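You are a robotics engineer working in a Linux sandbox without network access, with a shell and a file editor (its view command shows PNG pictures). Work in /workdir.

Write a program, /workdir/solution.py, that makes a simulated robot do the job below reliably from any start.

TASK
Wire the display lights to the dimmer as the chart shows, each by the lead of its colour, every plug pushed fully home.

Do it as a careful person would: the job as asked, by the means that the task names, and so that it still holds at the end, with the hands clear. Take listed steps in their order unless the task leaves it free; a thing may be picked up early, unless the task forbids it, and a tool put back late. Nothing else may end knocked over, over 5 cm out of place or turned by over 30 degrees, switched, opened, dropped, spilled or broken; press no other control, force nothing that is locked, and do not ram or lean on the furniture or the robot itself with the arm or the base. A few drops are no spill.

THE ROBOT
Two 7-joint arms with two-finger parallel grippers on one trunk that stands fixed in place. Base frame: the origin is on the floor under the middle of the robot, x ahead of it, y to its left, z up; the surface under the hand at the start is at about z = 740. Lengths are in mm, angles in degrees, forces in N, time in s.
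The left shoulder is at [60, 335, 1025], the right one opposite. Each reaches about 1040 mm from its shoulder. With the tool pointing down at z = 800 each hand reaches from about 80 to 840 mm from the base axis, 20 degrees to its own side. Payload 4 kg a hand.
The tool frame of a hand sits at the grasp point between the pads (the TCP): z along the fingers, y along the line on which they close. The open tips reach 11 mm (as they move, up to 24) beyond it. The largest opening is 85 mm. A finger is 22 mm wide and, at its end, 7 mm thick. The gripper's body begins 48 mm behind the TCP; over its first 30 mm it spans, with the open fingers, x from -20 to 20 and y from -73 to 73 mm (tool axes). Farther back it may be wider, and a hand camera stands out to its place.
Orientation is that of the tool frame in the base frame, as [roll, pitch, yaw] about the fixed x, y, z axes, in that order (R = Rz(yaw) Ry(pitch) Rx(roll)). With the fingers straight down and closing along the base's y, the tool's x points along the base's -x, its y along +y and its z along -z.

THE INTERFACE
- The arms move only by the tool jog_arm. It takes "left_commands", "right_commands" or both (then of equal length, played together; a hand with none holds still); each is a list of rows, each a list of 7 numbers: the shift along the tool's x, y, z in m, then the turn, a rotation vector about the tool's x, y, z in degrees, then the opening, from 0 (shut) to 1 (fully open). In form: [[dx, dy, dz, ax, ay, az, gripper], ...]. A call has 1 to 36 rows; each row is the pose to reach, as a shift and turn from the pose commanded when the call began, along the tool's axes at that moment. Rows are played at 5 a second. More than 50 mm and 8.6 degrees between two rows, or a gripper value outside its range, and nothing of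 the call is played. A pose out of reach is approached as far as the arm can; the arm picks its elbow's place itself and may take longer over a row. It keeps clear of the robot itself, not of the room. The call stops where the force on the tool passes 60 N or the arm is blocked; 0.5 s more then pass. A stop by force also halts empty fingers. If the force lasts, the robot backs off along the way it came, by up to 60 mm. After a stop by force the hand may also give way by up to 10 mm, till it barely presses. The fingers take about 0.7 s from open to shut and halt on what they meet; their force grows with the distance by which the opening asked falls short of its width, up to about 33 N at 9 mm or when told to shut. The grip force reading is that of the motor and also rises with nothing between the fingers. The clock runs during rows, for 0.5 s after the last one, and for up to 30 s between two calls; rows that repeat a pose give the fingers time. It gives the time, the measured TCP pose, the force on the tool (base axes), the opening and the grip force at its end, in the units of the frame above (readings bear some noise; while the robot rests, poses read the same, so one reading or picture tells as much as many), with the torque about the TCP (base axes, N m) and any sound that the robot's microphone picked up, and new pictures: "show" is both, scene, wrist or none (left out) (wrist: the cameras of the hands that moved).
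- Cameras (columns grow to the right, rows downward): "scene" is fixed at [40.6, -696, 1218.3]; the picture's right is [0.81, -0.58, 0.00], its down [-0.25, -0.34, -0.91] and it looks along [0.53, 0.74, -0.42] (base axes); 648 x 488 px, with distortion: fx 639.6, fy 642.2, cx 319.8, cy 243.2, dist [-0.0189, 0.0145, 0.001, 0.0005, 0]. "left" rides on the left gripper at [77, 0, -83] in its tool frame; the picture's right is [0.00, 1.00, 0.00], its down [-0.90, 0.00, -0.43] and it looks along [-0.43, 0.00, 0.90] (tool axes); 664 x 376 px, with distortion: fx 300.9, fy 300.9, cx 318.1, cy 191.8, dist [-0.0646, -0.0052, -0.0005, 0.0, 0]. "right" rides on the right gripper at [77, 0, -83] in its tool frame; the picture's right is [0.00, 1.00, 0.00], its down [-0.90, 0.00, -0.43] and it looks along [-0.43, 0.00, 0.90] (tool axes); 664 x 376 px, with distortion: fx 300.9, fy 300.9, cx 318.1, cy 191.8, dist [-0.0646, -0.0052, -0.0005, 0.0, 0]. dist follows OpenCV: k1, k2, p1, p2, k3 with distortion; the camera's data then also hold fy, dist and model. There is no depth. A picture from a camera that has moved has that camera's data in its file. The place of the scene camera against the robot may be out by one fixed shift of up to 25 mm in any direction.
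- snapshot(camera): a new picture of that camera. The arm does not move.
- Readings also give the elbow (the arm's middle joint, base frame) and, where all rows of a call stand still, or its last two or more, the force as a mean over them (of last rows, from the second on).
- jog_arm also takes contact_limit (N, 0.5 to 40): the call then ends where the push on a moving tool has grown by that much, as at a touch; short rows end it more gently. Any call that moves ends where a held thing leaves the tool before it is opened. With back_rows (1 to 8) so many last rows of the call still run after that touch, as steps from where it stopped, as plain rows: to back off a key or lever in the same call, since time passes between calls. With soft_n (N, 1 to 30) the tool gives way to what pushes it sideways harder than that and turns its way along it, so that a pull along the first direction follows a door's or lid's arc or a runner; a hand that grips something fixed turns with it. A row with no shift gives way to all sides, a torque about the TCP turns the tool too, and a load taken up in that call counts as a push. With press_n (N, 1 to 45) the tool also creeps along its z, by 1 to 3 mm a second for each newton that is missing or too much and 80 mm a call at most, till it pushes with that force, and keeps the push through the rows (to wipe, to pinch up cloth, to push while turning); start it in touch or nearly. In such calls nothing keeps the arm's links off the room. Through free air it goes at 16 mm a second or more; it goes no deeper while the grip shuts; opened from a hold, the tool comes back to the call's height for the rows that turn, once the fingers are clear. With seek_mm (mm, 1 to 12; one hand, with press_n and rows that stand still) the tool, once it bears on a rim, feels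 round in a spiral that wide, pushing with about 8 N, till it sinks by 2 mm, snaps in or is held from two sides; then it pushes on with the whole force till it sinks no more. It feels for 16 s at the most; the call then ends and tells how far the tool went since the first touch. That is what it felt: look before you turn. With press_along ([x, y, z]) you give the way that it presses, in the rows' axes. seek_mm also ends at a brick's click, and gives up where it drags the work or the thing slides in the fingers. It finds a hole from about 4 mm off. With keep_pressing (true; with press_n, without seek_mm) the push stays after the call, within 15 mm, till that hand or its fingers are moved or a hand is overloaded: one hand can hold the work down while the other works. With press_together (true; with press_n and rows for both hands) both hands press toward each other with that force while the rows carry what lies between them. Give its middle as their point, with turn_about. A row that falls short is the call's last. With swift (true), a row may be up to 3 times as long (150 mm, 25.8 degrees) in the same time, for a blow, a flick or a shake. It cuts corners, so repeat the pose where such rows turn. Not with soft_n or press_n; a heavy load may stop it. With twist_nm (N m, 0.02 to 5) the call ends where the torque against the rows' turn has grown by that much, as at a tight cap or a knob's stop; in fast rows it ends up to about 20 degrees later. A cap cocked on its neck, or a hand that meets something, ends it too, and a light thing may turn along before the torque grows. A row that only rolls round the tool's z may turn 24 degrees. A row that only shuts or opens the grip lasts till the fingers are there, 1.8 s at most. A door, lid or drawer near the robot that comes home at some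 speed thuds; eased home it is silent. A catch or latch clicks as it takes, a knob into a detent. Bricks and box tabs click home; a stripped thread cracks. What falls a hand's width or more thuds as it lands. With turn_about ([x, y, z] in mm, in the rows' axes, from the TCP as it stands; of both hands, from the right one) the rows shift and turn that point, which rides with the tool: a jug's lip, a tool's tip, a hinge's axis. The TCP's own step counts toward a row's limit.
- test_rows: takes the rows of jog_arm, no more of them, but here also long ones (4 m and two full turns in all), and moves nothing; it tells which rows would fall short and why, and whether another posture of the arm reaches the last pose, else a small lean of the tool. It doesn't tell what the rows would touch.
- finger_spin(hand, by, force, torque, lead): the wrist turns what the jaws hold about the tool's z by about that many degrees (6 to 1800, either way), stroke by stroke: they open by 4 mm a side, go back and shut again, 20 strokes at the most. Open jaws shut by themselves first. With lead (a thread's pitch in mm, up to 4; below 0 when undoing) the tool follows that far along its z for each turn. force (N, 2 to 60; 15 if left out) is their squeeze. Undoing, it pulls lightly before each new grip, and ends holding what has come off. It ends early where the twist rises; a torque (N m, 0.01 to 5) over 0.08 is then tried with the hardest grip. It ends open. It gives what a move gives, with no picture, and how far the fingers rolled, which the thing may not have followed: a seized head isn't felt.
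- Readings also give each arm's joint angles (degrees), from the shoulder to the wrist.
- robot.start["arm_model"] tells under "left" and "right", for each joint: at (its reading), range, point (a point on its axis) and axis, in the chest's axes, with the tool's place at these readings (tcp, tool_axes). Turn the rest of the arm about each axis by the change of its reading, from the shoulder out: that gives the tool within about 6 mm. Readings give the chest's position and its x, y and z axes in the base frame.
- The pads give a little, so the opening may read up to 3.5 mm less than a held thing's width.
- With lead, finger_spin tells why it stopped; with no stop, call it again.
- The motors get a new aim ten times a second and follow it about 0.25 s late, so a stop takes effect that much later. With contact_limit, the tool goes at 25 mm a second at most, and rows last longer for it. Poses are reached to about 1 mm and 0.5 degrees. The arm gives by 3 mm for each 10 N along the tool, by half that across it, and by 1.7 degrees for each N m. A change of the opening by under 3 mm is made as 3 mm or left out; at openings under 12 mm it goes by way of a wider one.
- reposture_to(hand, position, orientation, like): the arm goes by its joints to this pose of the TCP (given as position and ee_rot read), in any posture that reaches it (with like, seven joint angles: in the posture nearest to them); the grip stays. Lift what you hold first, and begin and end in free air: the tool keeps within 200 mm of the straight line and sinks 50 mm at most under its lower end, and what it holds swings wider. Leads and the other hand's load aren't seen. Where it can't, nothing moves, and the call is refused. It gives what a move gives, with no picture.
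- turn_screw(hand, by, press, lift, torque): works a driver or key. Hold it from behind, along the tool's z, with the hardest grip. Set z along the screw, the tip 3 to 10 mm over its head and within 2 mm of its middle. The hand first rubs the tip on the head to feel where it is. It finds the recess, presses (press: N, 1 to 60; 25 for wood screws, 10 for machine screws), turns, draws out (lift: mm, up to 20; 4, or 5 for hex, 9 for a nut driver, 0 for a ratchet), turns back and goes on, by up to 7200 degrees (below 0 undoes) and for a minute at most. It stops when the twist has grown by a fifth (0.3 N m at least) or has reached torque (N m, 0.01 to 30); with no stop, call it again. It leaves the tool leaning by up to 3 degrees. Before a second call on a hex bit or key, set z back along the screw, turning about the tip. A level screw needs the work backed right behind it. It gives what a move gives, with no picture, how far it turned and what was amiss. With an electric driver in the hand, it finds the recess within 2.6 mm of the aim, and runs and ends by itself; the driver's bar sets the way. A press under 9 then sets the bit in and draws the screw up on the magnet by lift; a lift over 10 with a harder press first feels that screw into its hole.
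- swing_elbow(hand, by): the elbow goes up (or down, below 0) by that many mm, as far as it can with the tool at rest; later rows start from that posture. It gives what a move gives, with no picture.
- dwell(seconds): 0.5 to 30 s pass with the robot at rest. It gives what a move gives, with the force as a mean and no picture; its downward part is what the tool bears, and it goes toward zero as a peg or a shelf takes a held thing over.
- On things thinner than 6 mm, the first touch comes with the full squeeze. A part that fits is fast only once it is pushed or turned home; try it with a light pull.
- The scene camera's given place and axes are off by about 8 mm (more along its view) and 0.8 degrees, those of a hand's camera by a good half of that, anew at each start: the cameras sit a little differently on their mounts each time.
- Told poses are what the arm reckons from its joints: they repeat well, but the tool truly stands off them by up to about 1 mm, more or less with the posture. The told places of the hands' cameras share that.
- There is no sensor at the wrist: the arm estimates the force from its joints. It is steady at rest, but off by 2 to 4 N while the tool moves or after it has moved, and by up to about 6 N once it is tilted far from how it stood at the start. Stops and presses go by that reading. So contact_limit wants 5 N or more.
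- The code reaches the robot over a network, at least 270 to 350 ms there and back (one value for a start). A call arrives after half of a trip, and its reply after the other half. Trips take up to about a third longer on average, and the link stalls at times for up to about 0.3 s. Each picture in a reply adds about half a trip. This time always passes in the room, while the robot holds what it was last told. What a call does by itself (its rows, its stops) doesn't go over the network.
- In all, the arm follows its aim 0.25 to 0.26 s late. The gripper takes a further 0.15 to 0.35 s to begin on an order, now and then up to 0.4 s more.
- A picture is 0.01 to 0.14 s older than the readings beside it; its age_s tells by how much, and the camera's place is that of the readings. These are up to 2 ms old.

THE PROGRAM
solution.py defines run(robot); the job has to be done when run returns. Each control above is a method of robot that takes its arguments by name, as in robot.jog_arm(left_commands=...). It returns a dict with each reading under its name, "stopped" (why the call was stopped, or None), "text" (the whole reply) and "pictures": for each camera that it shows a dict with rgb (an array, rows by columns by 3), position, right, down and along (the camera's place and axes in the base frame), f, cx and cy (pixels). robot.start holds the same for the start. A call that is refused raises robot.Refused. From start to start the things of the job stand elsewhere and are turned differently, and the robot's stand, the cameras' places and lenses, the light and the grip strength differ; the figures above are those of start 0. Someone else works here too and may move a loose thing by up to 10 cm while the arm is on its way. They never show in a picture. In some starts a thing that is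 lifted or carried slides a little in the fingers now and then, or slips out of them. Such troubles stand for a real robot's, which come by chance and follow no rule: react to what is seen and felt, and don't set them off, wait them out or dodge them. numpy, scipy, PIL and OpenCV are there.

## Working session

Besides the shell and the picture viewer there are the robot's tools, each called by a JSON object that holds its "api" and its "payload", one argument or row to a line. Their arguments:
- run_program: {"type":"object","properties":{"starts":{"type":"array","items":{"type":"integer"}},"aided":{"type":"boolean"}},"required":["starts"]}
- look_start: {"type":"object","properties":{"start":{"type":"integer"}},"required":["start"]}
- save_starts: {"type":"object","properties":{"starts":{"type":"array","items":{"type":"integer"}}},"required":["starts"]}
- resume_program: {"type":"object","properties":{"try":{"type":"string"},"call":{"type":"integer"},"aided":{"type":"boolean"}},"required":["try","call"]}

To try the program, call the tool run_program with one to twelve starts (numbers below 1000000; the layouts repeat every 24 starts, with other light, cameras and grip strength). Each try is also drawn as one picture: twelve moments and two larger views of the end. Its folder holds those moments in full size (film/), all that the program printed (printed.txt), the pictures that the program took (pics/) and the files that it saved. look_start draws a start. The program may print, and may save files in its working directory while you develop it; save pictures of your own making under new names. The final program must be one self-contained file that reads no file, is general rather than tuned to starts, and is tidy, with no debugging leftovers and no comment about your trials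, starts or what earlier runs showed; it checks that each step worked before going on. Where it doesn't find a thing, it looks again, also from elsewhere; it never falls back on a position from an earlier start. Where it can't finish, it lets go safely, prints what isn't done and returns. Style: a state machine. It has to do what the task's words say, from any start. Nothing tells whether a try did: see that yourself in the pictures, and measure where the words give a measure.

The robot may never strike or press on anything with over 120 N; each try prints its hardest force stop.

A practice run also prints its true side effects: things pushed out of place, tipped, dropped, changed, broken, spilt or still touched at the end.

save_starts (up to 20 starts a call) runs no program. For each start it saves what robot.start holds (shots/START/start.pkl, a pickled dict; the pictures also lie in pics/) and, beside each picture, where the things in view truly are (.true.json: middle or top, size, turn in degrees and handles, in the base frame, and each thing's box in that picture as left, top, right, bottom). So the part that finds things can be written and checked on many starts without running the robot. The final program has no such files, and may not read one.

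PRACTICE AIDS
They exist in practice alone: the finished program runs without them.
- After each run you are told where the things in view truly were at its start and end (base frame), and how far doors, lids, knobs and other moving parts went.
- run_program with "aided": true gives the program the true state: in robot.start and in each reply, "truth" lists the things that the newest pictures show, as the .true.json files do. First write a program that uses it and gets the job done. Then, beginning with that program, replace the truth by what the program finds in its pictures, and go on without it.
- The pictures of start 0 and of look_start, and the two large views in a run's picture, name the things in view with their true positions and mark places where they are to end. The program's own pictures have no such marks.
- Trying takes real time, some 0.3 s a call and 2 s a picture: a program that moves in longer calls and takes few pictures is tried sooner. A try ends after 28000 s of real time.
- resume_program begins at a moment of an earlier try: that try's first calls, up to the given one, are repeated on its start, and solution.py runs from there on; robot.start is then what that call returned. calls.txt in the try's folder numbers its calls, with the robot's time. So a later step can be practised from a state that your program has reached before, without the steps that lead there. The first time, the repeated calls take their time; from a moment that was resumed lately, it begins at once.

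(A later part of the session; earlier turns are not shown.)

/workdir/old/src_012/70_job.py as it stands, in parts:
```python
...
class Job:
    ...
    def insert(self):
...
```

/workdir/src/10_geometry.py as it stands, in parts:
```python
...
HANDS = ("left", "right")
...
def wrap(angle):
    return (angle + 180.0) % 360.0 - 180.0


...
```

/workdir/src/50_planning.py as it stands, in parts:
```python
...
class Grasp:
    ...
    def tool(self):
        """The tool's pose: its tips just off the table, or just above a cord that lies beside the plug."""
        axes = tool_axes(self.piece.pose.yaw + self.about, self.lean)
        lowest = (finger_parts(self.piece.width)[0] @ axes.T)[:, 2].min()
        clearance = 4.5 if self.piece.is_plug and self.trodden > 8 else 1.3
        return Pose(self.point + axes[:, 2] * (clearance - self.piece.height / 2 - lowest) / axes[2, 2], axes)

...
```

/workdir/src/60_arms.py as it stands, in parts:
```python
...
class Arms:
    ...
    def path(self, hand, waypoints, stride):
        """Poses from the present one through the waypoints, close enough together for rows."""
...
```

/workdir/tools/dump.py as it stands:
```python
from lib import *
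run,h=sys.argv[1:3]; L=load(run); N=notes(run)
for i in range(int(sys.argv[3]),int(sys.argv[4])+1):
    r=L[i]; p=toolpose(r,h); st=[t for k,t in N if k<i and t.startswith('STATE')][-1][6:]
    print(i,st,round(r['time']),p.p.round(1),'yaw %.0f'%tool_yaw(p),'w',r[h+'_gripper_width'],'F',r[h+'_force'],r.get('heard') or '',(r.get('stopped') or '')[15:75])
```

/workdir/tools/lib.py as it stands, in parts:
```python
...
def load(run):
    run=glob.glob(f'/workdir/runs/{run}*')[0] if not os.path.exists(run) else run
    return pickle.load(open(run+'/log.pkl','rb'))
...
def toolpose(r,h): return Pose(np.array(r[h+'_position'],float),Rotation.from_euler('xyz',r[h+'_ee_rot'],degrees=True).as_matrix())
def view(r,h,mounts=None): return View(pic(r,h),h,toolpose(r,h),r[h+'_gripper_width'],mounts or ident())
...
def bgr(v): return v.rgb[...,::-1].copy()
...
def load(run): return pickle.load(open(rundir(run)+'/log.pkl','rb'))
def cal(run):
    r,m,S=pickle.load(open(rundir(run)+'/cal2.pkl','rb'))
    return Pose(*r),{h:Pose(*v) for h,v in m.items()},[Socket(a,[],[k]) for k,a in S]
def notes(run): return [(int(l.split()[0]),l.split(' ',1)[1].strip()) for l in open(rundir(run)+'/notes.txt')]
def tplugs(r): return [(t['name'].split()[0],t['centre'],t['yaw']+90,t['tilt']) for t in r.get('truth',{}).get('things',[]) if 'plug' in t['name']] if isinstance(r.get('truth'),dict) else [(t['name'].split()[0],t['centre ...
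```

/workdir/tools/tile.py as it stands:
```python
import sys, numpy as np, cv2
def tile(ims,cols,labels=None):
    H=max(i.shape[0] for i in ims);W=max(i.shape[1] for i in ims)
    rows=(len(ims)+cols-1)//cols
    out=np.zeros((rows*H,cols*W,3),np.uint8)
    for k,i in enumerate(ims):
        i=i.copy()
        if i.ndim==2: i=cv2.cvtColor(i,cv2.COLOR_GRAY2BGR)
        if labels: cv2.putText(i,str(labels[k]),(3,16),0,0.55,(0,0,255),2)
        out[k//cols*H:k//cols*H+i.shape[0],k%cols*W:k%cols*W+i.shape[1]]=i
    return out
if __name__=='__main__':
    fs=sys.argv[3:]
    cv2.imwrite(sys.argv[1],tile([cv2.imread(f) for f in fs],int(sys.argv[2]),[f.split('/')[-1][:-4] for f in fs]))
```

```bash
cd /workdir && cat > tools/t_held.py <<'EOF'
from lib import *
import re
for run in sys.argv[1:]:
    L=load(run); N=notes(run); row,m,S=cal(run)
    mv=None
    for n,(k,t) in enumerate(N):
        w=t.split()
        if w[0]=='move': mv=w
        if w[0]=='grip': g=dict(zip(w[1::2],w[2::2]))
        if t=='STATE align':
            h=mv[1]; r=L[k]; tool=toolpose(r,h)
            th=[x for x in (r['truth']['things'] if isinstance(r['truth'],dict) else r['truth']) if 'plug' in x['name'] and mv[2] in x['name']]
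            if not th: continue
            p=min(th,key=lambda x:np.linalg.norm(np.array(x['centre'])-tool.p))
            res=[tt for kk,tt in N[n:n+8] if tt.startswith(('pushed','sought'))]
            s=' '.join('%s%s%s'%(x[0],x.split()[x.split().index('gap')+1],'*' if 'snap' in x else '') for x in res)
            d=np.array(p['centre'])-tool.p
            print(run[4:],k,h[0],mv[2][:3],mv[-1],'sh',g['shift'],'L',g['lean'],'trod',g['trod'],'d',d.round(1),'yaw %.1f tilt %.1f'%(wrap(p['yaw']+90),p['tilt']),s,'' if res and 'snap' in res[0] else '  <<<<')
EOF
python tools/t_held.py 013_start0 013_start1 013_start2 013_start3 013_start4 013_start5 013_start6 013_start7 013_start9 013_start10 013_start11 013_start21
```

```text
start0 28 l yel -20 sh -4.0 L 0.0 trod 0 d [  4.1  -0.1 -19.2] yaw 0.0 tilt 90.0 p-1.5* 
start0 41 l red 60 sh -4.0 L 0.0 trod 0 d [  5.8  -0.5 -20.1] yaw 0.0 tilt 90.0 p-0.2* 
start0 54 l red -180 sh -4.0 L 0.0 trod 0 d [  4.3  -0.6 -19.7] yaw 0.0 tilt 90.0 p-1.7* 
start0 78 l bla -60 sh -4.0 L 0.0 trod 0 d [  5.2  -0.6 -20.1] yaw 0.0 tilt 90.0 p-0.5* 
start0 91 l bla 180 sh -4.0 L 0.0 trod 11 d [  5.9   0.2 -22.5] yaw 0.0 tilt 90.0 p0.0* 
start0 115 r blu 20 sh -4.0 L 0.0 trod 79 d [  3.9   0.1 -22.9] yaw 0.0 tilt 90.0 p-1.8* 
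start0 128 r yel -320 sh -4.0 L 0.0 trod 74 d [  4.6   0.2 -22.9] yaw 0.0 tilt 90.0 p-1.3* 
start0 176 l blu 319 sh -4.0 L 0.0 trod 0 d [  3.8  -0.2 -18.4] yaw 0.0 tilt 80.0 p3.3 p-5.3*   <<<<
start1 28 r blu 20 sh -4.0 L 0.0 trod 0 d [  4.7   0.1 -20.2] yaw 0.0 tilt 90.0 p-0.2* 
start1 41 r yel -320 sh -4.0 L 0.0 trod 0 d [  4.7  -0.7 -20.3] yaw 0.0 tilt 92.0 p-0.3* 
start1 65 l yel -20 sh -4.0 L 0.0 trod 10 d [  5.5   0.6 -23.9] yaw 0.0 tilt 90.0 p0.4* 
start1 78 l red 60 sh -4.0 L 0.0 trod 0 d [  5.3  -0.4 -20.1] yaw 0.0 tilt 90.0 p0.4* 
start1 91 r red -180 sh -4.0 L 0.0 trod 0 d [  4.8   0.1 -19.7] yaw 0.0 tilt 93.0 p-0.7* 
start1 104 r bla -60 sh -4.0 L 0.0 trod 1 d [  4.4  -0.6 -19.9] yaw 0.0 tilt 90.0 p-0.9* 
start1 146 l blu 320 sh -4.0 L 0.0 trod 26 d [  5.2   0.3 -23.1] yaw 0.0 tilt 90.0 p-0.2* 
start1 271 l bla 180 sh -4.0 L 0.0 trod 0 d [  5.6   0.  -19.6] yaw 1.0 tilt 88.0 p-0.0* 
start1 297 l bla -60 sh -4.0 L 0.0 trod 0 d [  4.8   0.  -19. ] yaw -1.0 tilt 90.0 p-0.6* 
start2 28 l blu 20 sh -4.0 L 0.0 trod 0 d [  4.5   0.3 -20.3] yaw 0.0 tilt 91.0 p-0.6* 
start2 41 l blu 320 sh -4.0 L 0.0 trod 0 d [  4.7   0.3 -19.4] yaw 0.0 tilt 90.0 p0.2* 
start2 54 l yel -320 sh -4.0 L 20.0 trod 0 d [ 14.9  -1.  -21.4] yaw 0.0 tilt 91.0 p9.3 s-0.9*   <<<<
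start2 70 l yel -20 sh -4.0 L 0.0 trod 0 d [  3.1  -0.2 -18.1] yaw 1.0 tilt 82.0 p3.4 p-0.1 s-0.6   <<<<
start2 91 r yel -20 sh -4.0 L 0.0 trod 0 d [  4.6   0.6 -19.9] yaw 0.0 tilt 90.0 p-0.7* 
start2 104 r bla -60 sh -4.0 L 0.0 trod 1 d [  4.1   0.4 -20. ] yaw 1.0 tilt 90.0 p-0.8* 
start2 117 r bla 180 sh -4.0 L 10.0 trod 0 d [  8.3   0.8 -22.3] yaw 1.0 tilt 90.0 p-0.8* 
start2 178 r red -180 sh -4.0 L 0.0 trod 0 d [  4.9   0.2 -20.4] yaw 0.0 tilt 90.0 p-0.1* 
start2 191 l red 60 sh -4.0 L 0.0 trod 0 d [  4.5   0.3 -19.8] yaw 0.0 tilt 90.0 p-1.1* 
start2 218 l blu 320 sh -4.0 L 0.0 trod 0 d [  4.1  -0.5 -19.2] yaw 0.0 tilt 90.0 p-0.5* 
start3 30 l red 60 sh -4.0 L 0.0 trod 10 d [  5.4   0.1 -23. ] yaw 0.0 tilt 90.0 p0.6* 
start3 43 r red -180 sh -4.0 L 0.0 trod 0 d [  5.3  -0.3 -19.8] yaw -1.0 tilt 90.0 p0.6* 
start3 56 l yel -20 sh -4.0 L 0.0 trod 0 d [  5.8  -0.3 -20.3] yaw 0.0 tilt 90.0 p1.4* 
start3 87 r blu 20 sh -4.0 L 20.0 trod 17 d [ 15.1   0.5 -25.6] yaw 1.0 tilt 90.0 p0.6* 
start3 100 l blu 320 sh -4.0 L 0.0 trod 24 d [  4.9   0.1 -23.7] yaw 0.0 tilt 90.0 p0.6* 
start3 114 l bla -60 sh -4.0 L 0.0 trod 62 d [  5.5   0.1 -24.6] yaw 1.0 tilt 90.0 p0.3* 
start3 127 l bla 180 sh -4.0 L 0.0 trod 0 d [  4.8  -0.4 -20.1] yaw 0.0 tilt 90.0 p0.2* 
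start3 151 r yel -320 sh -4.0 L 10.0 trod 0 d [  7.9   0.1 -21. ] yaw 0.0 tilt 89.0 p-0.2* 
start3 193 l yel -20 sh -4.0 L 0.0 trod 0 d [  2.4  -0.1 -19.2] yaw 0.0 tilt 88.0 p-1.7* 
start4 28 l blu 320 sh -4.0 L 0.0 trod 0 d [  4.    0.5 -19.6] yaw 0.0 tilt 90.0 p-1.8* 
start4 41 l blu 20 sh -4.0 L 10.0 trod 0 d [  8.1   0.5 -21.3] yaw 0.0 tilt 89.0 p-0.8* 
start4 54 r yel -320 sh -4.0 L 0.0 trod 0 d [  6.6   0.6 -20.7] yaw 0.0 tilt 90.0 p1.4* 
start4 78 l yel -20 sh -4.0 L 0.0 trod 0 d [  3.8  -0.1 -19.5] yaw 0.0 tilt 90.0 p-1.2* 
start4 91 r bla -60 sh -4.0 L 0.0 trod 27 d [  3.6  -0.2 -22.7] yaw 1.0 tilt 90.0 p-2.4* 
start4 104 l bla 180 sh -4.0 L 0.0 trod 0 d [  5.6   0.5 -20. ] yaw 0.0 tilt 90.0 p-0.2* 
start4 149 l red 60 sh -4.0 L 0.0 trod 0 d [  5.8   0.5 -19.7] yaw 0.0 tilt 90.0 p0.2* 
start4 175 r red -180 sh -4.0 L 0.0 trod 0 d [  4.3   0.2 -19.5] yaw 0.0 tilt 88.0 p-1.0* 
start5 28 l blu 20 sh -4.0 L 0.0 trod 0 d [  4.4  -0.8 -19.9] yaw 0.0 tilt 91.0 p-0.2* 
start5 41 l blu 320 sh -4.0 L 0.0 trod 14 d [  5.8  -1.  -22.8] yaw 0.0 tilt 90.0 p1.1* 
start5 54 l yel -20 sh -4.0 L 0.0 trod 0 d [  3.6  -0.8 -20.2] yaw -1.0 tilt 90.0 p-1.2* 
start5 78 l bla -60 sh -4.0 L 0.0 trod 0 d [  4.4  -1.1 -19.9] yaw 0.0 tilt 90.0 p-0.3* 
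start5 109 r yel -320 sh -4.0 L 0.0 trod 5 d [  5.6   0.3 -19.5] yaw -1.0 tilt 90.0 p0.7* 
start5 122 l red 60 sh -4.0 L 0.0 trod 36 d [  4.7  -1.1 -22.8] yaw -1.0 tilt 90.0 p-0.7* 
start5 135 l red -180 sh -4.0 L 0.0 trod 0 d [  3.6  -1.2 -20.6] yaw 0.0 tilt 90.0 p-0.3* 
start5 159 l bla 180 sh -4.0 L 0.0 trod 0 d [  4.5  -0.7 -19.8] yaw 0.0 tilt 89.0 p-0.2* 
start6 28 l red 60 sh -4.0 L 0.0 trod 0 d [  5.9  -0.4 -19.7] yaw 0.0 tilt 90.0 p-0.8* 
start6 41 r red -180 sh -4.0 L 10.0 trod 9 d [ 10.2  -0.5 -25.2] yaw 0.0 tilt 98.0 p-0.4* 
start6 54 r blu 20 sh -4.0 L 10.0 trod 2 d [  9.1   0.2 -22.1] yaw 0.0 tilt 92.0 p-0.1* 
start6 67 r yel -320 sh -4.0 L 0.0 trod 66 d [  5.7   0.2 -23.5] yaw 0.0 tilt 91.0 p-1.2* 
start6 91 l yel -20 sh -4.0 L 0.0 trod 19 d [  5.4  -0.3 -22.7] yaw 0.0 tilt 93.0 p-0.3* 
start6 104 r bla -60 sh -9.0 L 0.0 trod 115 d [ 10.6  -0.3 -23.5] yaw 0.0 tilt 90.0 p-1.1* 
start6 128 l bla 180 sh -4.0 L 0.0 trod 0 d [  5.2  -0.6 -20.3] yaw 1.0 tilt 89.0 p-0.1* 
start6 163 l blu 320 sh -4.0 L 0.0 trod 0 d [  5.9   0.2 -19.3] yaw 1.0 tilt 90.0 p-0.1* 
start7 28 l yel -20 sh -4.0 L 10.0 trod 0 d [  9.7  -0.1 -21.7] yaw -1.0 tilt 90.0 p0.5* 
start7 41 r yel -320 sh -4.0 L 0.0 trod 0 d [  3.8  -0.3 -20.2] yaw 0.0 tilt 92.0 p-0.6* 
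start7 65 r bla -60 sh -4.0 L 0.0 trod 0 d [  5.1  -0.1 -19.8] yaw 0.0 tilt 90.0 p-0.2* 
start7 78 l bla 180 sh -4.0 L 0.0 trod 0 d [  4.9   0.1 -19.6] yaw 0.0 tilt 92.0 p-0.8* 
start7 91 r blu 20 sh -4.0 L 10.0 trod 0 d [  7.9  -0.7 -21.8] yaw 0.0 tilt 90.0 p-0.9* 
start7 104 l blu 320 sh -9.0 L 0.0 trod 6 d [  9.5  -0.5 -20.9] yaw 0.0 tilt 90.0 p-0.9* 
start7 117 l red 60 sh -4.0 L 0.0 trod 0 d [  5.   -0.6 -20.8] yaw 0.0 tilt 94.0 p-0.8* 
start7 142 r red -180 sh -4.0 L 0.0 trod 0 d [  5.3  -0.1 -20.3] yaw 0.0 tilt 90.0 p-0.2* 
start9 29 r blu 20 sh -4.0 L 0.0 trod 0 d [  5.3   0.3 -20.7] yaw 1.0 tilt 90.0 p-0.0* 
start9 42 l blu 320 sh -4.0 L 0.0 trod 0 d [  6.7   0.  -20.5] yaw 0.0 tilt 90.0 p1.7* 
start9 55 l yel -20 sh -4.0 L 10.0 trod 0 d [ 10.1  -0.4 -21. ] yaw -1.0 tilt 90.0 p1.5* 
start9 68 l bla 180 sh -4.0 L 0.0 trod 0 d [  6.3  -0.4 -20.7] yaw 0.0 tilt 90.0 p1.4* 
start9 92 r bla -60 sh -4.0 L 0.0 trod 0 d [  5.4  -0.3 -19.7] yaw 1.0 tilt 89.0 p0.5* 
start9 132 l red 60 sh -4.0 L 0.0 trod 0 d [  6.3   0.  -19.9] yaw 0.0 tilt 90.0 p0.9* 
start9 175 r red -180 sh -4.0 L 0.0 trod 1 d [  5.3  -0.2 -20.4] yaw 0.0 tilt 92.0 p-0.5* 
start9 188 r yel -320 sh -4.0 L 0.0 trod 61 d [  4.5   0.6 -22.5] yaw 0.0 tilt 91.0 p0.1* 
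start10 28 r blu 20 sh -4.0 L 0.0 trod 0 d [  5.7   1.1 -19.9] yaw 0.0 tilt 90.0 p0.8* 
start10 41 l blu 320 sh -4.0 L 0.0 trod 0 d [  6.3   0.  -20.4] yaw 0.0 tilt 90.0 p1.1* 
start10 54 r yel -320 sh -4.0 L 0.0 trod 0 d [  5.    0.7 -20.4] yaw -1.0 tilt 90.0 p-1.2* 
start10 67 l yel -20 sh -4.0 L 20.0 trod 52 d [ 15.4   0.1 -24.4] yaw 0.0 tilt 86.0 p8.3 s-1.5   <<<<
start10 87 r yel -20 sh -9.0 L 0.0 trod 0 d [  7.8   1.8 -17.5] yaw 0.0 tilt 79.0 p2.7 p-6.3*   <<<<
start10 101 l red 60 sh -4.0 L 0.0 trod 111 d [  6.2  -0.7 -20.7] yaw -1.0 tilt 82.0 p5.3 p-1.7*   <<<<
start10 127 r red -180 sh -4.0 L 0.0 trod 0 d [  6.1   0.8 -19.7] yaw 0.0 tilt 90.0 p-0.1* 
start10 169 r bla -60 sh -4.0 L 0.0 trod 0 d [  6.4   0.8 -19.7] yaw 0.0 tilt 88.0 p0.8* 
start10 182 l bla 180 sh -4.0 L 0.0 trod 0 d [  5.   -0.5 -20.4] yaw 0.0 tilt 90.0 p-0.4* 
start11 28 r yel -320 sh -4.0 L 0.0 trod 0 d [  6.2  -0.6 -20. ] yaw 0.0 tilt 90.0 p1.1* 
start11 41 l yel -20 sh -4.0 L 0.0 trod 0 d [  3.5   0.  -19.1] yaw 0.0 tilt 87.0 p3.7 p-1.9*   <<<<
start11 56 l red 60 sh -4.0 L 0.0 trod 0 d [  4.6   0.  -20.1] yaw 0.0 tilt 90.0 p0.7* 
start11 69 r red -180 sh -4.0 L 0.0 trod 0 d [  5.   -0.5 -20.3] yaw -1.0 tilt 90.0 p0.7* 
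start11 82 l blu 320 sh -4.0 L 0.0 trod 0 d [  4.1   0.7 -19.4] yaw 1.0 tilt 90.0 p-0.6* 
start11 106 l blu 20 sh -4.0 L 0.0 trod 0 d [  3.9   0.1 -16. ] yaw 0.0 tilt 78.0 p5.9 p-4.9*   <<<<
start11 120 l bla 180 sh -4.0 L 0.0 trod 71 d [  2.1   0.4 -19.8] yaw 0.0 tilt 95.0 p-2.7* 
start11 136 r bla -60 sh -4.0 L 0.0 trod 3 d [  5.4  -0.3 -20. ] yaw 0.0 tilt 90.0 p0.4* 
start21 28 r blu 20 sh -4.0 L 0.0 trod 0 d [  4.9   0.3 -19.7] yaw 1.0 tilt 90.0 p0.1* 
start21 41 l blu 320 sh -4.0 L 0.0 trod 0 d [  5.2  -0.1 -19.8] yaw 1.0 tilt 90.0 p0.2* 
start21 54 r bla -60 sh -4.0 L 0.0 trod 0 d [  4.1  -0.1 -20.7] yaw 0.0 tilt 90.0 p-1.2* 
start21 67 l bla 180 sh -4.0 L 0.0 trod 0 d [  5.2   0.2 -20.9] yaw 1.0 tilt 90.0 p-0.4* 
start21 114 r yel -320 sh -4.0 L 0.0 trod 0 d [  3.7  -0.2 -18.2] yaw 0.0 tilt 81.0 p4.0 p1.2 s5.1   <<<<
start21 135 r yel -320 sh -9.0 L 10.0 trod 0 d [ 13.9   0.  -21.5] yaw 0.0 tilt 90.0 p-0.1* 
start21 159 r yel -20 sh -9.0 L 0.0 trod 18 d [  7.2   0.3 -19.7] yaw 0.0 tilt 99.0 p6.5 p-8.9 s-8.9   <<<<
start21 180 r yel -20 sh -4.0 L 0.0 trod 0 d [  3.9   0.1 -19.6] yaw 0.0 tilt 90.0 p-0.6* 
start21 194 l red 60 sh -4.0 L 10.0 trod 0 d [  9.2   0.4 -22.4] yaw 0.0 tilt 90.0 p0.4* 
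start21 218 r red -180 sh -4.0 L 0.0 trod 104 d [  5.8   0.5 -22.2] yaw -1.0 tilt 89.0 p0.8* 
```

```bash
cd /workdir && cat > tools/t_track.py <<'EOF'
from lib import *
run,col=sys.argv[1:3]; L=load(run); N=notes(run); last=None
for i,r in enumerate(L):
    t=[(np.array(c).round().astype(int).tolist(),round(wrap(y)),round(tl)) for n,c,y,tl in tplugs(r) if n==col]
    if t and t!=last:
        st=[x for k,x in N if k<i and x.startswith('STATE')]
        print(i,st[-1][6:] if st else '',t); last=t
EOF
python tools/t_track.py 013_start1 black; python - <<'EOF'
import sys; sys.path.insert(0,'/workdir/tools')
from lib import *
L=load('013_start1'); row,m,S=cal('013_start1'); print(row.p,[round(s.along) for s in S])
ims=[]
for k in (21,84,97,110):
    for h in HANDS:
        if h in L[k]['pictures']: ims.append(bgr(view(L[k],h,m)))
cv2.imwrite('/workdir/view/a.png',tile(ims,2))
EOF
```

```text
0  [([455, -224, 746], 82, 90), ([504, -237, 746], 73, 90)]
43 align [([455, -224, 746], 82, 90), ([504, -237, 746], 74, 90)]
44 push [([455, -224, 746], 82, 90), ([504, -237, 746], 73, 90)]
54 lay_down [([455, -224, 746], 82, 90), ([504, -237, 746], 74, 90)]
64 lift [([455, -224, 746], 83, 90), ([504, -237, 746], 74, 90)]
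66 align [([456, -224, 746], 83, 90), ([504, -237, 746], 74, 90)]
102 grip [([456, -224, 746], 83, 90), ([504, -237, 746], 75, 90)]
103 lift [([456, -224, 746], 83, 90), ([500, -251, 825], 75, 90)]
104 carry [([421, -184, 746], 65, 90), ([554, -61, 825], 0, 90)]
105 align [([385, -155, 746], 98, 90), ([627, -61, 770], 0, 90)]
106 align [([368, -146, 746], 115, 88), ([629, -61, 770], 0, 90)]
107 push [([406, -123, 508], 110, 15), ([646, -60, 770], 0, 90)]
108 release [([320, -141, 507], 114, 11), ([646, -60, 770], 0, 90)]
109 release [([367, -138, 503], 111, 4), ([646, -60, 770], 0, 90)]
110 survey [([363, -137, 503], 112, 2), ([646, -60, 770], 0, 90)]
124 grip [([362, -137, 503], 111, 2), ([646, -60, 770], 0, 90)]
125 lift [([362, -135, 508], 116, 2), ([646, -60, 770], 0, 90)]
126 lay_down [([365, -131, 506], 108, 2), ([646, -60, 770], 0, 90)]
127 lay_down [([365, -131, 506], 108, 2), ([646, -60, 770], 1, 90)]
158 grip [([363, -128, 507], 107, 2), ([646, -60, 770], 1, 90)]
159 grip [([363, -128, 506], 106, 1), ([646, -60, 770], 1, 90)]
172 grip [([361, -127, 507], 103, 2), ([646, -60, 770], 1, 90)]
173 grip [([362, -128, 505], 107, 1), ([646, -60, 770], 0, 90)]
185 grip [([363, -129, 504], 106, 2), ([646, -60, 770], 0, 90)]
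186 lift [([345, -123, 546], 116, 2), ([646, -60, 770], 0, 91)]
187 lay_down [([346, -52, 574], 132, 5), ([646, -59, 770], -5, 90)]
188 lay_down [([344, -40, 569], 126, 3), ([646, -59, 770], -5, 90)]
189 release [([343, -40, 569], 125, 2), ([646, -59, 770], -3, 90)]
190 release [([352, 47, 653], 130, 5), ([645, -58, 771], -6, 87)]
191 survey [([366, 24, 504], 79, 2), ([645, -61, 769], 2, 92)]
197 grip [([365, 25, 504], 79, 2), ([645, -61, 769], 2, 92)]
211 grip [([366, 28, 504], 72, 2), ([645, -61, 769], 2, 92)]
212 grip [([365, 27, 504], 81, 1), ([645, -61, 769], 2, 92)]
224 grip [([364, 25, 504], 80, 2), ([645, -61, 769], 2, 92)]
225 grip [([364, 23, 504], 82, 1), ([645, -61, 769], 2, 92)]
237 grip [([364, 22, 504], 81, 2), ([645, -61, 769], 2, 92)]
238 grip [([366, 20, 503], 75, 2), ([645, -61, 769], 2, 92)]
239 lift [([362, 21, 504], 74, 2), ([645, -59, 769], -4, 92)]
240 lay_down [([340, 67, 543], 66, 7), ([645, -58, 770], -6, 91)]
241 lay_down [([337, 77, 543], 66, 3), ([645, -58, 770], -6, 91)]
242 release [([338, 90, 540], 69, 3), ([645, -59, 770], -4, 91)]
243 release [([359, 82, 519], 83, 2), ([645, -59, 770], -3, 91)]
244 survey [([355, 76, 519], 83, 1), ([645, -59, 770], -3, 91)]
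258 grip [([356, 67, 516], 95, 1), ([645, -59, 770], -3, 91)]
259 lift [([349, 45, 561], 94, 1), ([645, -59, 770], -3, 91)]
260 lay_down [([341, -136, 698], 62, 32), ([645, -62, 770], 4, 91)]
261 lay_down [([339, -138, 694], 56, 31), ([645, -62, 770], 4, 91)]
262 release [([339, -142, 696], 84, 31), ([644, -62, 770], 4, 91)]
263 release [([376, -216, 753], 90, 50), ([643, -65, 773], 16, 80)]
264 survey [([416, -222, 746], 141, 90), ([584, -125, 747], 72, 88)]
269 grip [([416, -222, 746], 141, 90), ([584, -125, 747], 71, 88)]
270 lift [([415, -220, 746], 140, 90), ([551, -140, 825], 71, 88)]
271 carry [([395, -215, 746], -119, 90), ([554, 179, 825], 1, 88)]
272 align [([395, -215, 746], -116, 90), ([629, 180, 770], 0, 88)]
273 align [([395, -215, 746], -116, 90), ([629, 179, 771], 0, 88)]
274 push [([395, -215, 746], -116, 90), ([646, 180, 770], 0, 89)]
275 release [([395, -215, 746], -116, 90), ([646, 180, 770], 0, 90)]
296 lift [([401, -201, 825], -116, 90), ([646, 180, 770], 0, 90)]
297 carry [([554, -60, 824], -1, 90), ([646, 180, 770], 0, 90)]
298 align [([628, -60, 770], 0, 90), ([646, 180, 770], 0, 90)]
299 align [([629, -60, 769], 0, 90), ([646, 180, 770], 0, 90)]
300 push [([646, -60, 770], 0, 90), ([646, 180, 770], 0, 90)]
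[659.15   0.01 740.  ] [319, 179, 59, 19, -21, -60, -180, -320]
```

View /workdir/view/a.png

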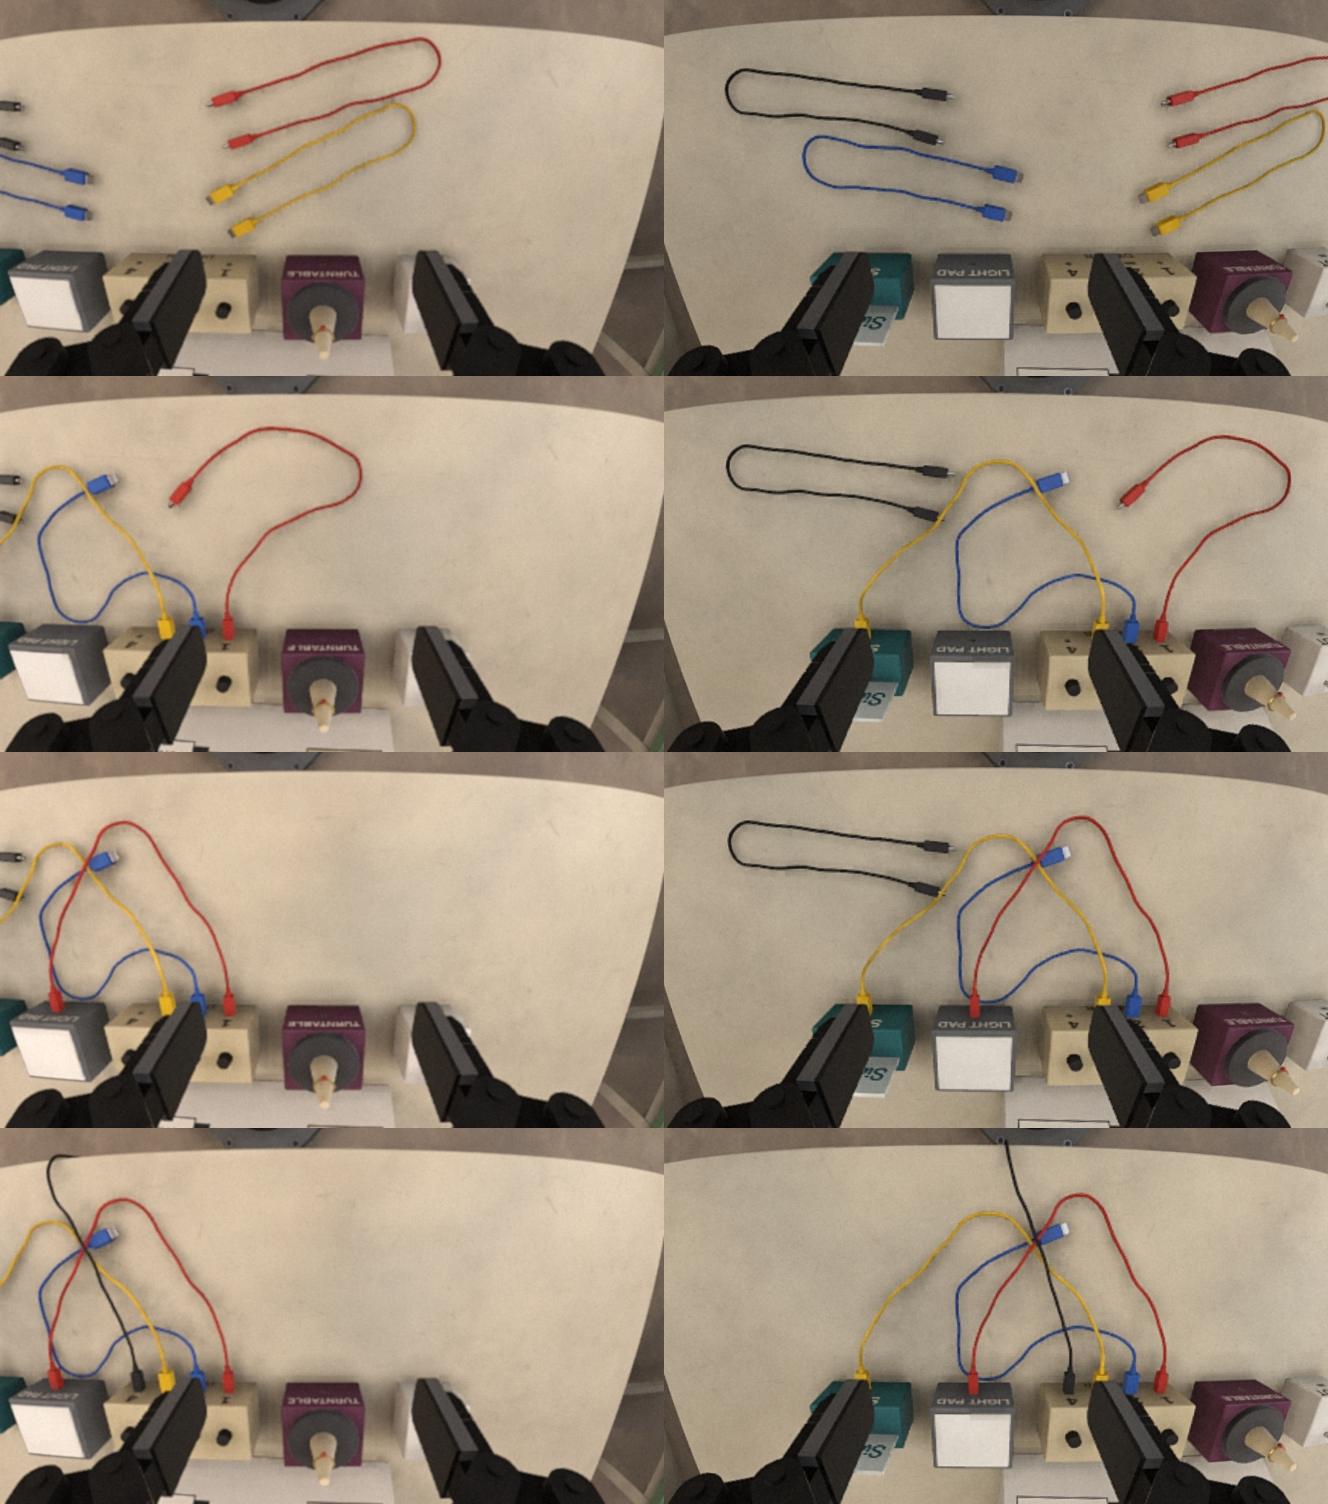

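```bash
cd /workdir && python tools/t_track.py 013_start2 blue | sed -n '8,40p'; python tools/t_track.py 013_start3 yellow | tail -32; python tools/dump.py 013_start2 left 150 172;  python tools/dump.py 013_start2 right 124 152
```

```text
39 grip [([417, 73, 746], 76, 90), ([546, 70, 770], 0, 90)]
40 lift [([413, 59, 825], 76, 90), ([546, 70, 770], 0, 90)]
41 carry [([455, 370, 825], 0, 90), ([546, 70, 770], 0, 90)]
42 align [([529, 369, 770], 0, 90), ([546, 70, 770], 0, 90)]
43 align [([529, 369, 771], 1, 90), ([546, 70, 770], 0, 90)]
44 push [([546, 370, 770], 0, 90), ([546, 70, 770], 0, 90)]
53 lift [([546, 370, 770], 1, 90), ([546, 70, 770], 0, 90)]
159 give_up_grasp [([546, 370, 770], 1, 90), ([546, 70, 770], -1, 90)]
167 lay_down [([546, 370, 770], 1, 90), ([545, 71, 770], -5, 90)]
169 release [([546, 370, 770], 1, 90), ([545, 71, 770], -4, 91)]
170 release [([451, 376, 747], 57, 88), ([545, 69, 770], 2, 91)]
177 lift [([448, 376, 749], 45, 83), ([545, 69, 770], 1, 91)]
178 carry [([356, 231, 746], 74, 90), ([545, 70, 770], 1, 91)]
179 align [([358, 229, 746], 77, 90), ([545, 70, 770], 1, 91)]
181 push [([358, 229, 746], 77, 90), ([545, 69, 770], 1, 91)]
190 lift [([358, 227, 746], 69, 90), ([545, 69, 770], 2, 91)]
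216 grip [([358, 226, 746], 68, 90), ([545, 69, 770], 2, 91)]
217 lift [([353, 213, 825], 69, 90), ([545, 69, 770], 2, 91)]
218 carry [([452, 369, 825], 0, 90), ([545, 69, 770], 2, 91)]
219 align [([528, 369, 770], 0, 90), ([545, 69, 770], 2, 91)]
220 align [([528, 369, 770], 0, 90), ([545, 69, 770], 1, 91)]
221 push [([546, 370, 770], 0, 89), ([545, 70, 770], 1, 91)]
88 align [([696, 80, 770], 0, 91), ([684, 173, 746], 9, 90)]
99 lift [([696, 80, 770], 0, 91), ([685, 173, 746], 13, 90)]
100 carry [([696, 80, 770], -1, 91), ([690, 173, 746], -46, 90)]
101 align [([696, 80, 770], -1, 91), ([695, 171, 746], -62, 90)]
103 push [([696, 80, 770], -2, 91), ([696, 170, 746], -67, 90)]
139 lift [([696, 80, 770], -2, 91), ([695, 171, 746], -65, 90)]
140 lay_down [([695, 81, 771], -3, 88), ([597, 335, 746], 39, 90)]
141 lay_down [([695, 81, 770], -4, 90), ([597, 339, 746], 39, 90)]
142 release [([695, 81, 770], -4, 91), ([596, 339, 746], 41, 90)]
143 release [([640, 82, 746], -22, 88), ([523, 318, 746], 73, 89)]
149 grip [([640, 81, 746], -23, 88), ([523, 318, 746], 73, 89)]
150 lift [([607, 87, 826], -23, 88), ([523, 318, 746], 73, 89)]
151 carry [([607, -220, 826], 0, 89), ([554, 268, 748], 81, 90)]
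152 align [([678, -221, 770], 0, 89), ([554, 268, 748], 83, 90)]
153 align [([679, -221, 771], 0, 88), ([555, 267, 748], 90, 90)]
154 push [([696, -220, 771], 0, 88), ([557, 265, 748], 91, 90)]
155 release [([696, -220, 771], 0, 88), ([557, 265, 748], 92, 90)]
178 grip [([696, -220, 771], 0, 88), ([557, 265, 748], 91, 90)]
179 grip [([696, -220, 771], 0, 88), ([556, 265, 748], -22, 90)]
180 lift [([696, -220, 771], 0, 88), ([555, 264, 780], 3, 90)]
181 lay_down [([696, -220, 770], 0, 89), ([531, 39, 780], 92, 90)]
182 lay_down [([696, -220, 770], 0, 89), ([528, 38, 783], -71, 90)]
183 lay_down [([696, -220, 770], 0, 89), ([528, 37, 759], -71, 90)]
184 release [([696, -220, 770], 0, 89), ([543, 42, 754], 75, 93)]
185 release [([696, -220, 770], 0, 90), ([565, 24, 747], 47, 88)]
191 grip [([696, -220, 770], 0, 90), ([566, 23, 746], 47, 88)]
192 lift [([696, -220, 770], 0, 90), ([555, 12, 826], 47, 88)]
193 carry [([696, -220, 770], 0, 90), ([602, 80, 825], 0, 88)]
194 align [([696, -220, 770], 0, 90), ([676, 80, 770], 0, 88)]
195 align [([696, -220, 770], 0, 90), ([678, 80, 770], 0, 88)]
196 push [([696, -220, 770], 0, 90), ([696, 80, 771], 0, 88)]
197 release [([696, -220, 770], 0, 90), ([696, 79, 771], 0, 88)]
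150 grip 510 [ 329.8  440.2 1030.2] yaw 0 w 85.2 F [-0.8, -0.9, 0.9]  
151 give_up_grasp 512 [ 329.8  440.1 1030.2] yaw 0 w 85.2 F [-0.4, -1.0, 0.8]  
152 survey 515 [ 427.2  219.2 1015.6] yaw -0 w 85.2 F [0.7, -1.6, 0.4]  
153 approach 519 [ 427.1  219.4 1015.5] yaw -0 w 85.2 F [0.8, -0.1, -0.8]  
154 approach 523 [319.6 248.8 835.7] yaw -54 w 16.0 F [-0.6, 1.4, -1.1]  
155 grip 525 [331.4 232.4 787.2] yaw -54 w 16.0 F [0.8, 1.0, 2.0]  
156 grip 527 [330.8 232.8 767.3] yaw -54 w 16.0 F [-0.7, -0.5, 6.6]  
157 grip 529 [331.1 233.  766.7] yaw -54 w 1.2 F [-1.0, 0.2, 2.2]  
158 grip 531 [330.9 233.  765.7] yaw -54 w 16.4 F [-1.4, -0.2, 1.1]  
159 give_up_grasp 533 [330.8 232.9 965.3] yaw -54 w 16.4 F [0.1, -0.9, -0.9]  
160 survey 536 [ 483.7  250.  1015. ] yaw -0 w 85.2 F [0.0, 0.3, 0.7]  
161 approach 539 [ 483.3  249.5 1015.2] yaw -0 w 85.2 F [0.2, -0.3, -0.6]  
162 approach 544 [366.  217.5 836.1] yaw -63 w 16.8 F [0.1, 0.6, -0.1]  
163 grip 546 [366.6 217.6 787.3] yaw -64 w 16.8 F [0.4, -1.0, -0.5]  
164 grip 548 [367.7 217.9 766.4] yaw -64 w 16.8 F [0.1, -0.8, 1.7]  
165 grip 550 [367.8 217.  765.8] yaw -63 w 2.8 F [0.0, -0.9, -0.4]  
166 lift 553 [351.8 248.3 798. ] yaw -63 w 2.8 F [2.7, -1.8, -1.4]  
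167 lay_down 558 [362.6 320.3 799.6] yaw -80 w 2.8 F [4.1, -2.4, 0.0]  3 (left hand): the force on the tool changed by as much as w
168 lay_down 560 [363.  320.1 767. ] yaw -80 w 2.8 F [3.4, -5.5, 1.7]  
169 release 563 [364.6 318.7 767.8] yaw -80 w 17.2 F [2.7, -2.5, 1.6]  
170 release 565 [361.6 321.5 963.4] yaw -80 w 16.8 F [0.6, 0.4, -0.3] pop 
171 survey 569 [ 482.6  248.4 1016.3] yaw 0 w 85.2 F [-1.1, 0.8, 1.0]  
172 approach 572 [ 330.4  440.3 1030.3] yaw 0 w 85.2 F [-0.1, -0.8, 0.7]  
124 approach 436 [ 329.7 -440.1 1030.1] yaw 0 w 85.2 F [-0.2, 1.6, -0.9]  
125 approach 440 [ 329.6 -440.1 1030.2] yaw 0 w 85.2 F [-0.6, 1.9, -1.5]  
126 approach 442 [ 329.6 -440.  1030.3] yaw 0 w 85.2 F [-0.9, 1.8, -1.1]  
127 approach 444 [ 329.5 -439.9 1030.3] yaw 0 w 85.2 F [-1.3, 1.2, -0.7]  
128 approach 450 [385.3 178.9 836.5] yaw 127 w 22.0 F [-0.8, 0.7, -1.0]  
129 approach 456 [375.3 188.3 965.3] yaw -19 w 22.0 F [-0.5, 0.4, -1.1]  
130 approach 458 [374.  188.  838.5] yaw -42 w 22.0 F [0.5, 0.0, -1.9]  
131 give_up_grasp 460 [374.2 187.9 966.1] yaw -42 w 22.0 F [-0.1, 0.2, -0.1]  
132 survey 463 [ 482.9 -150.  1016.6] yaw -0 w 85.2 F [-0.2, -0.1, 0.1]  
133 approach 466 [ 330.1 -439.4 1030.3] yaw 0 w 85.2 F [-0.3, 1.2, 0.2]  
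134 approach 470 [ 330.1 -439.5 1030.2] yaw 0 w 85.2 F [0.1, 0.7, -0.1]  
135 grip 472 [ 330.  -439.6 1030.2] yaw 0 w 85.2 F [0.1, 0.7, -0.3]  
136 grip 474 [ 330.  -439.5 1030.2] yaw 0 w 85.2 F [-0.1, 0.2, -0.4]  5 (left hand): the force on the tool changed by as much as w
137 give_up_grasp 476 [ 330.1 -439.5 1030.2] yaw 0 w 85.2 F [-0.1, -0.6, -0.2]  
138 survey 479 [ 381.9 -115.1 1015.3] yaw 0 w 85.2 F [0.8, -2.0, -1.7]  
139 approach 481 [ 381.8 -114.8 1015.3] yaw 0 w 85.2 F [-0.1, -1.2, -1.3]  
140 approach 485 [373.4 189.6 840.6] yaw -42 w 22.0 F [-0.7, 0.6, -0.2]  
141 grip 487 [387.  177.4 791.2] yaw -43 w 22.0 F [0.3, -0.2, -1.5]  
142 grip 489 [387.1 178.3 777.5] yaw -44 w 22.0 F [0.2, -0.4, 1.6]  6 (right hand): the force on the tool changed by as much as 
143 give_up_grasp 491 [386.8 179.  965.1] yaw -44 w 22.0 F [0.3, 0.0, -1.1]  
144 survey 494 [ 443.6 -230.8 1015.9] yaw 0 w 85.2 F [-1.0, 0.9, 0.2]  
145 approach 497 [ 443.5 -230.3 1015.8] yaw 0 w 85.2 F [0.1, 0.9, 0.4]  
146 approach 502 [305.3 270.  834.1] yaw -44 w 16.4 F [-0.3, 0.7, -1.4]  
147 grip 504 [302.9 269.4 787.3] yaw -44 w 16.4 F [-0.6, -0.1, -0.7]  
148 grip 506 [304.3 270.2 766.1] yaw -44 w 16.4 F [-0.3, -0.3, -0.9]  
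149 grip 508 [304.2 270.4 766.3] yaw -43 w 1.2 F [-0.3, 0.1, -0.5]  
150 grip 510 [304.2 270.4 766.2] yaw -43 w 16.0 F [-1.0, 0.1, -1.4]  
151 give_up_grasp 512 [304.7 270.2 965. ] yaw -43 w 16.0 F [-0.9, -0.1, -1.5]  
152 survey 515 [ 426.9 -120.1 1016.5] yaw 0 w 85.2 F [-0.4, 0.6, -0.9]  
```

```bash
cd /workdir && sed -n '136,146p' runs/013_start3/calls.txt | cut -c1-200; python tools/dump.py 013_start3 left 134 145; ls dev; python - <<'EOF'
import sys; sys.path.insert(0,'/workdir/tools')
from lib import *
ims=[]
for run,ks in (('013_start3',(133,135,144)),('013_start2',(160,162,171))):
    L=load(run); row,m,S=cal(run)
    for k in ks:
        ims.append(bgr(view(L[k],'left',m)))
cv2.imwrite('/workdir/view/a.png',tile([ims[i] for i in (0,3,1,4,2,5)],2))
EOF
```

```text
136 474.4 s jog_arm
137 476.4 s jog_arm
138 478.7 s jog_arm
139 482.4 s jog_arm
140 489.3 s jog_arm
141 491.8 s jog_arm
142 494.7 s jog_arm
143 496.8 s jog_arm
144 500.1 s jog_arm
145 503.3 s jog_arm
146 507.2 s jog_arm
134 approach 467 [ 532.7  265.3 1015.4] yaw -0 w 85.0 F [-0.8, -1.0, -0.9]  
135 approach 473 [525.4 251.9 835.4] yaw 96 w 16.4 F [-0.3, -2.1, 1.0]  
136 grip 474 [524.7 252.4 787.7] yaw 96 w 16.4 F [-0.4, -0.3, -0.8]  
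137 grip 476 [524.5 252.2 766.6] yaw 96 w 16.8 F [-0.5, -3.5, 1.8]  
138 grip 479 [524.4 252.2 765.5] yaw 96 w 2.4 F [0.6, -2.4, -0.7]  
139 lift 482 [528.  216.8 797.7] yaw 96 w 2.4 F [0.3, -0.3, -1.6]  
140 lay_down 489 [446.6 111.8 800.1] yaw 73 w 2.4 F [6.4, -2.3, -1.4]  4 (left hand): the force on the tool changed by as much as w
141 lay_down 492 [446.8 112.  767.3] yaw 73 w 2.4 F [7.3, -1.1, 0.7]  
142 release 495 [448.2 111.6 768.4] yaw 73 w 16.4 F [-0.1, -0.5, -0.9]  
143 release 497 [445.8 112.  963.7] yaw 73 w 16.4 F [0.0, -0.9, -2.0] pop 
144 survey 500 [ 533.1  265.6 1014.6] yaw -0 w 84.7 F [-0.2, -1.0, -1.4]  
145 approach 503 [ 329.   439.4 1030.2] yaw 0 w 84.7 F [-0.2, -3.1, -0.9]  
base.py
ex1.py
ex2.py
ex3.py
ex4.py
ex5.py
ex6.py
ex7.py
main.py
recorder.py
```

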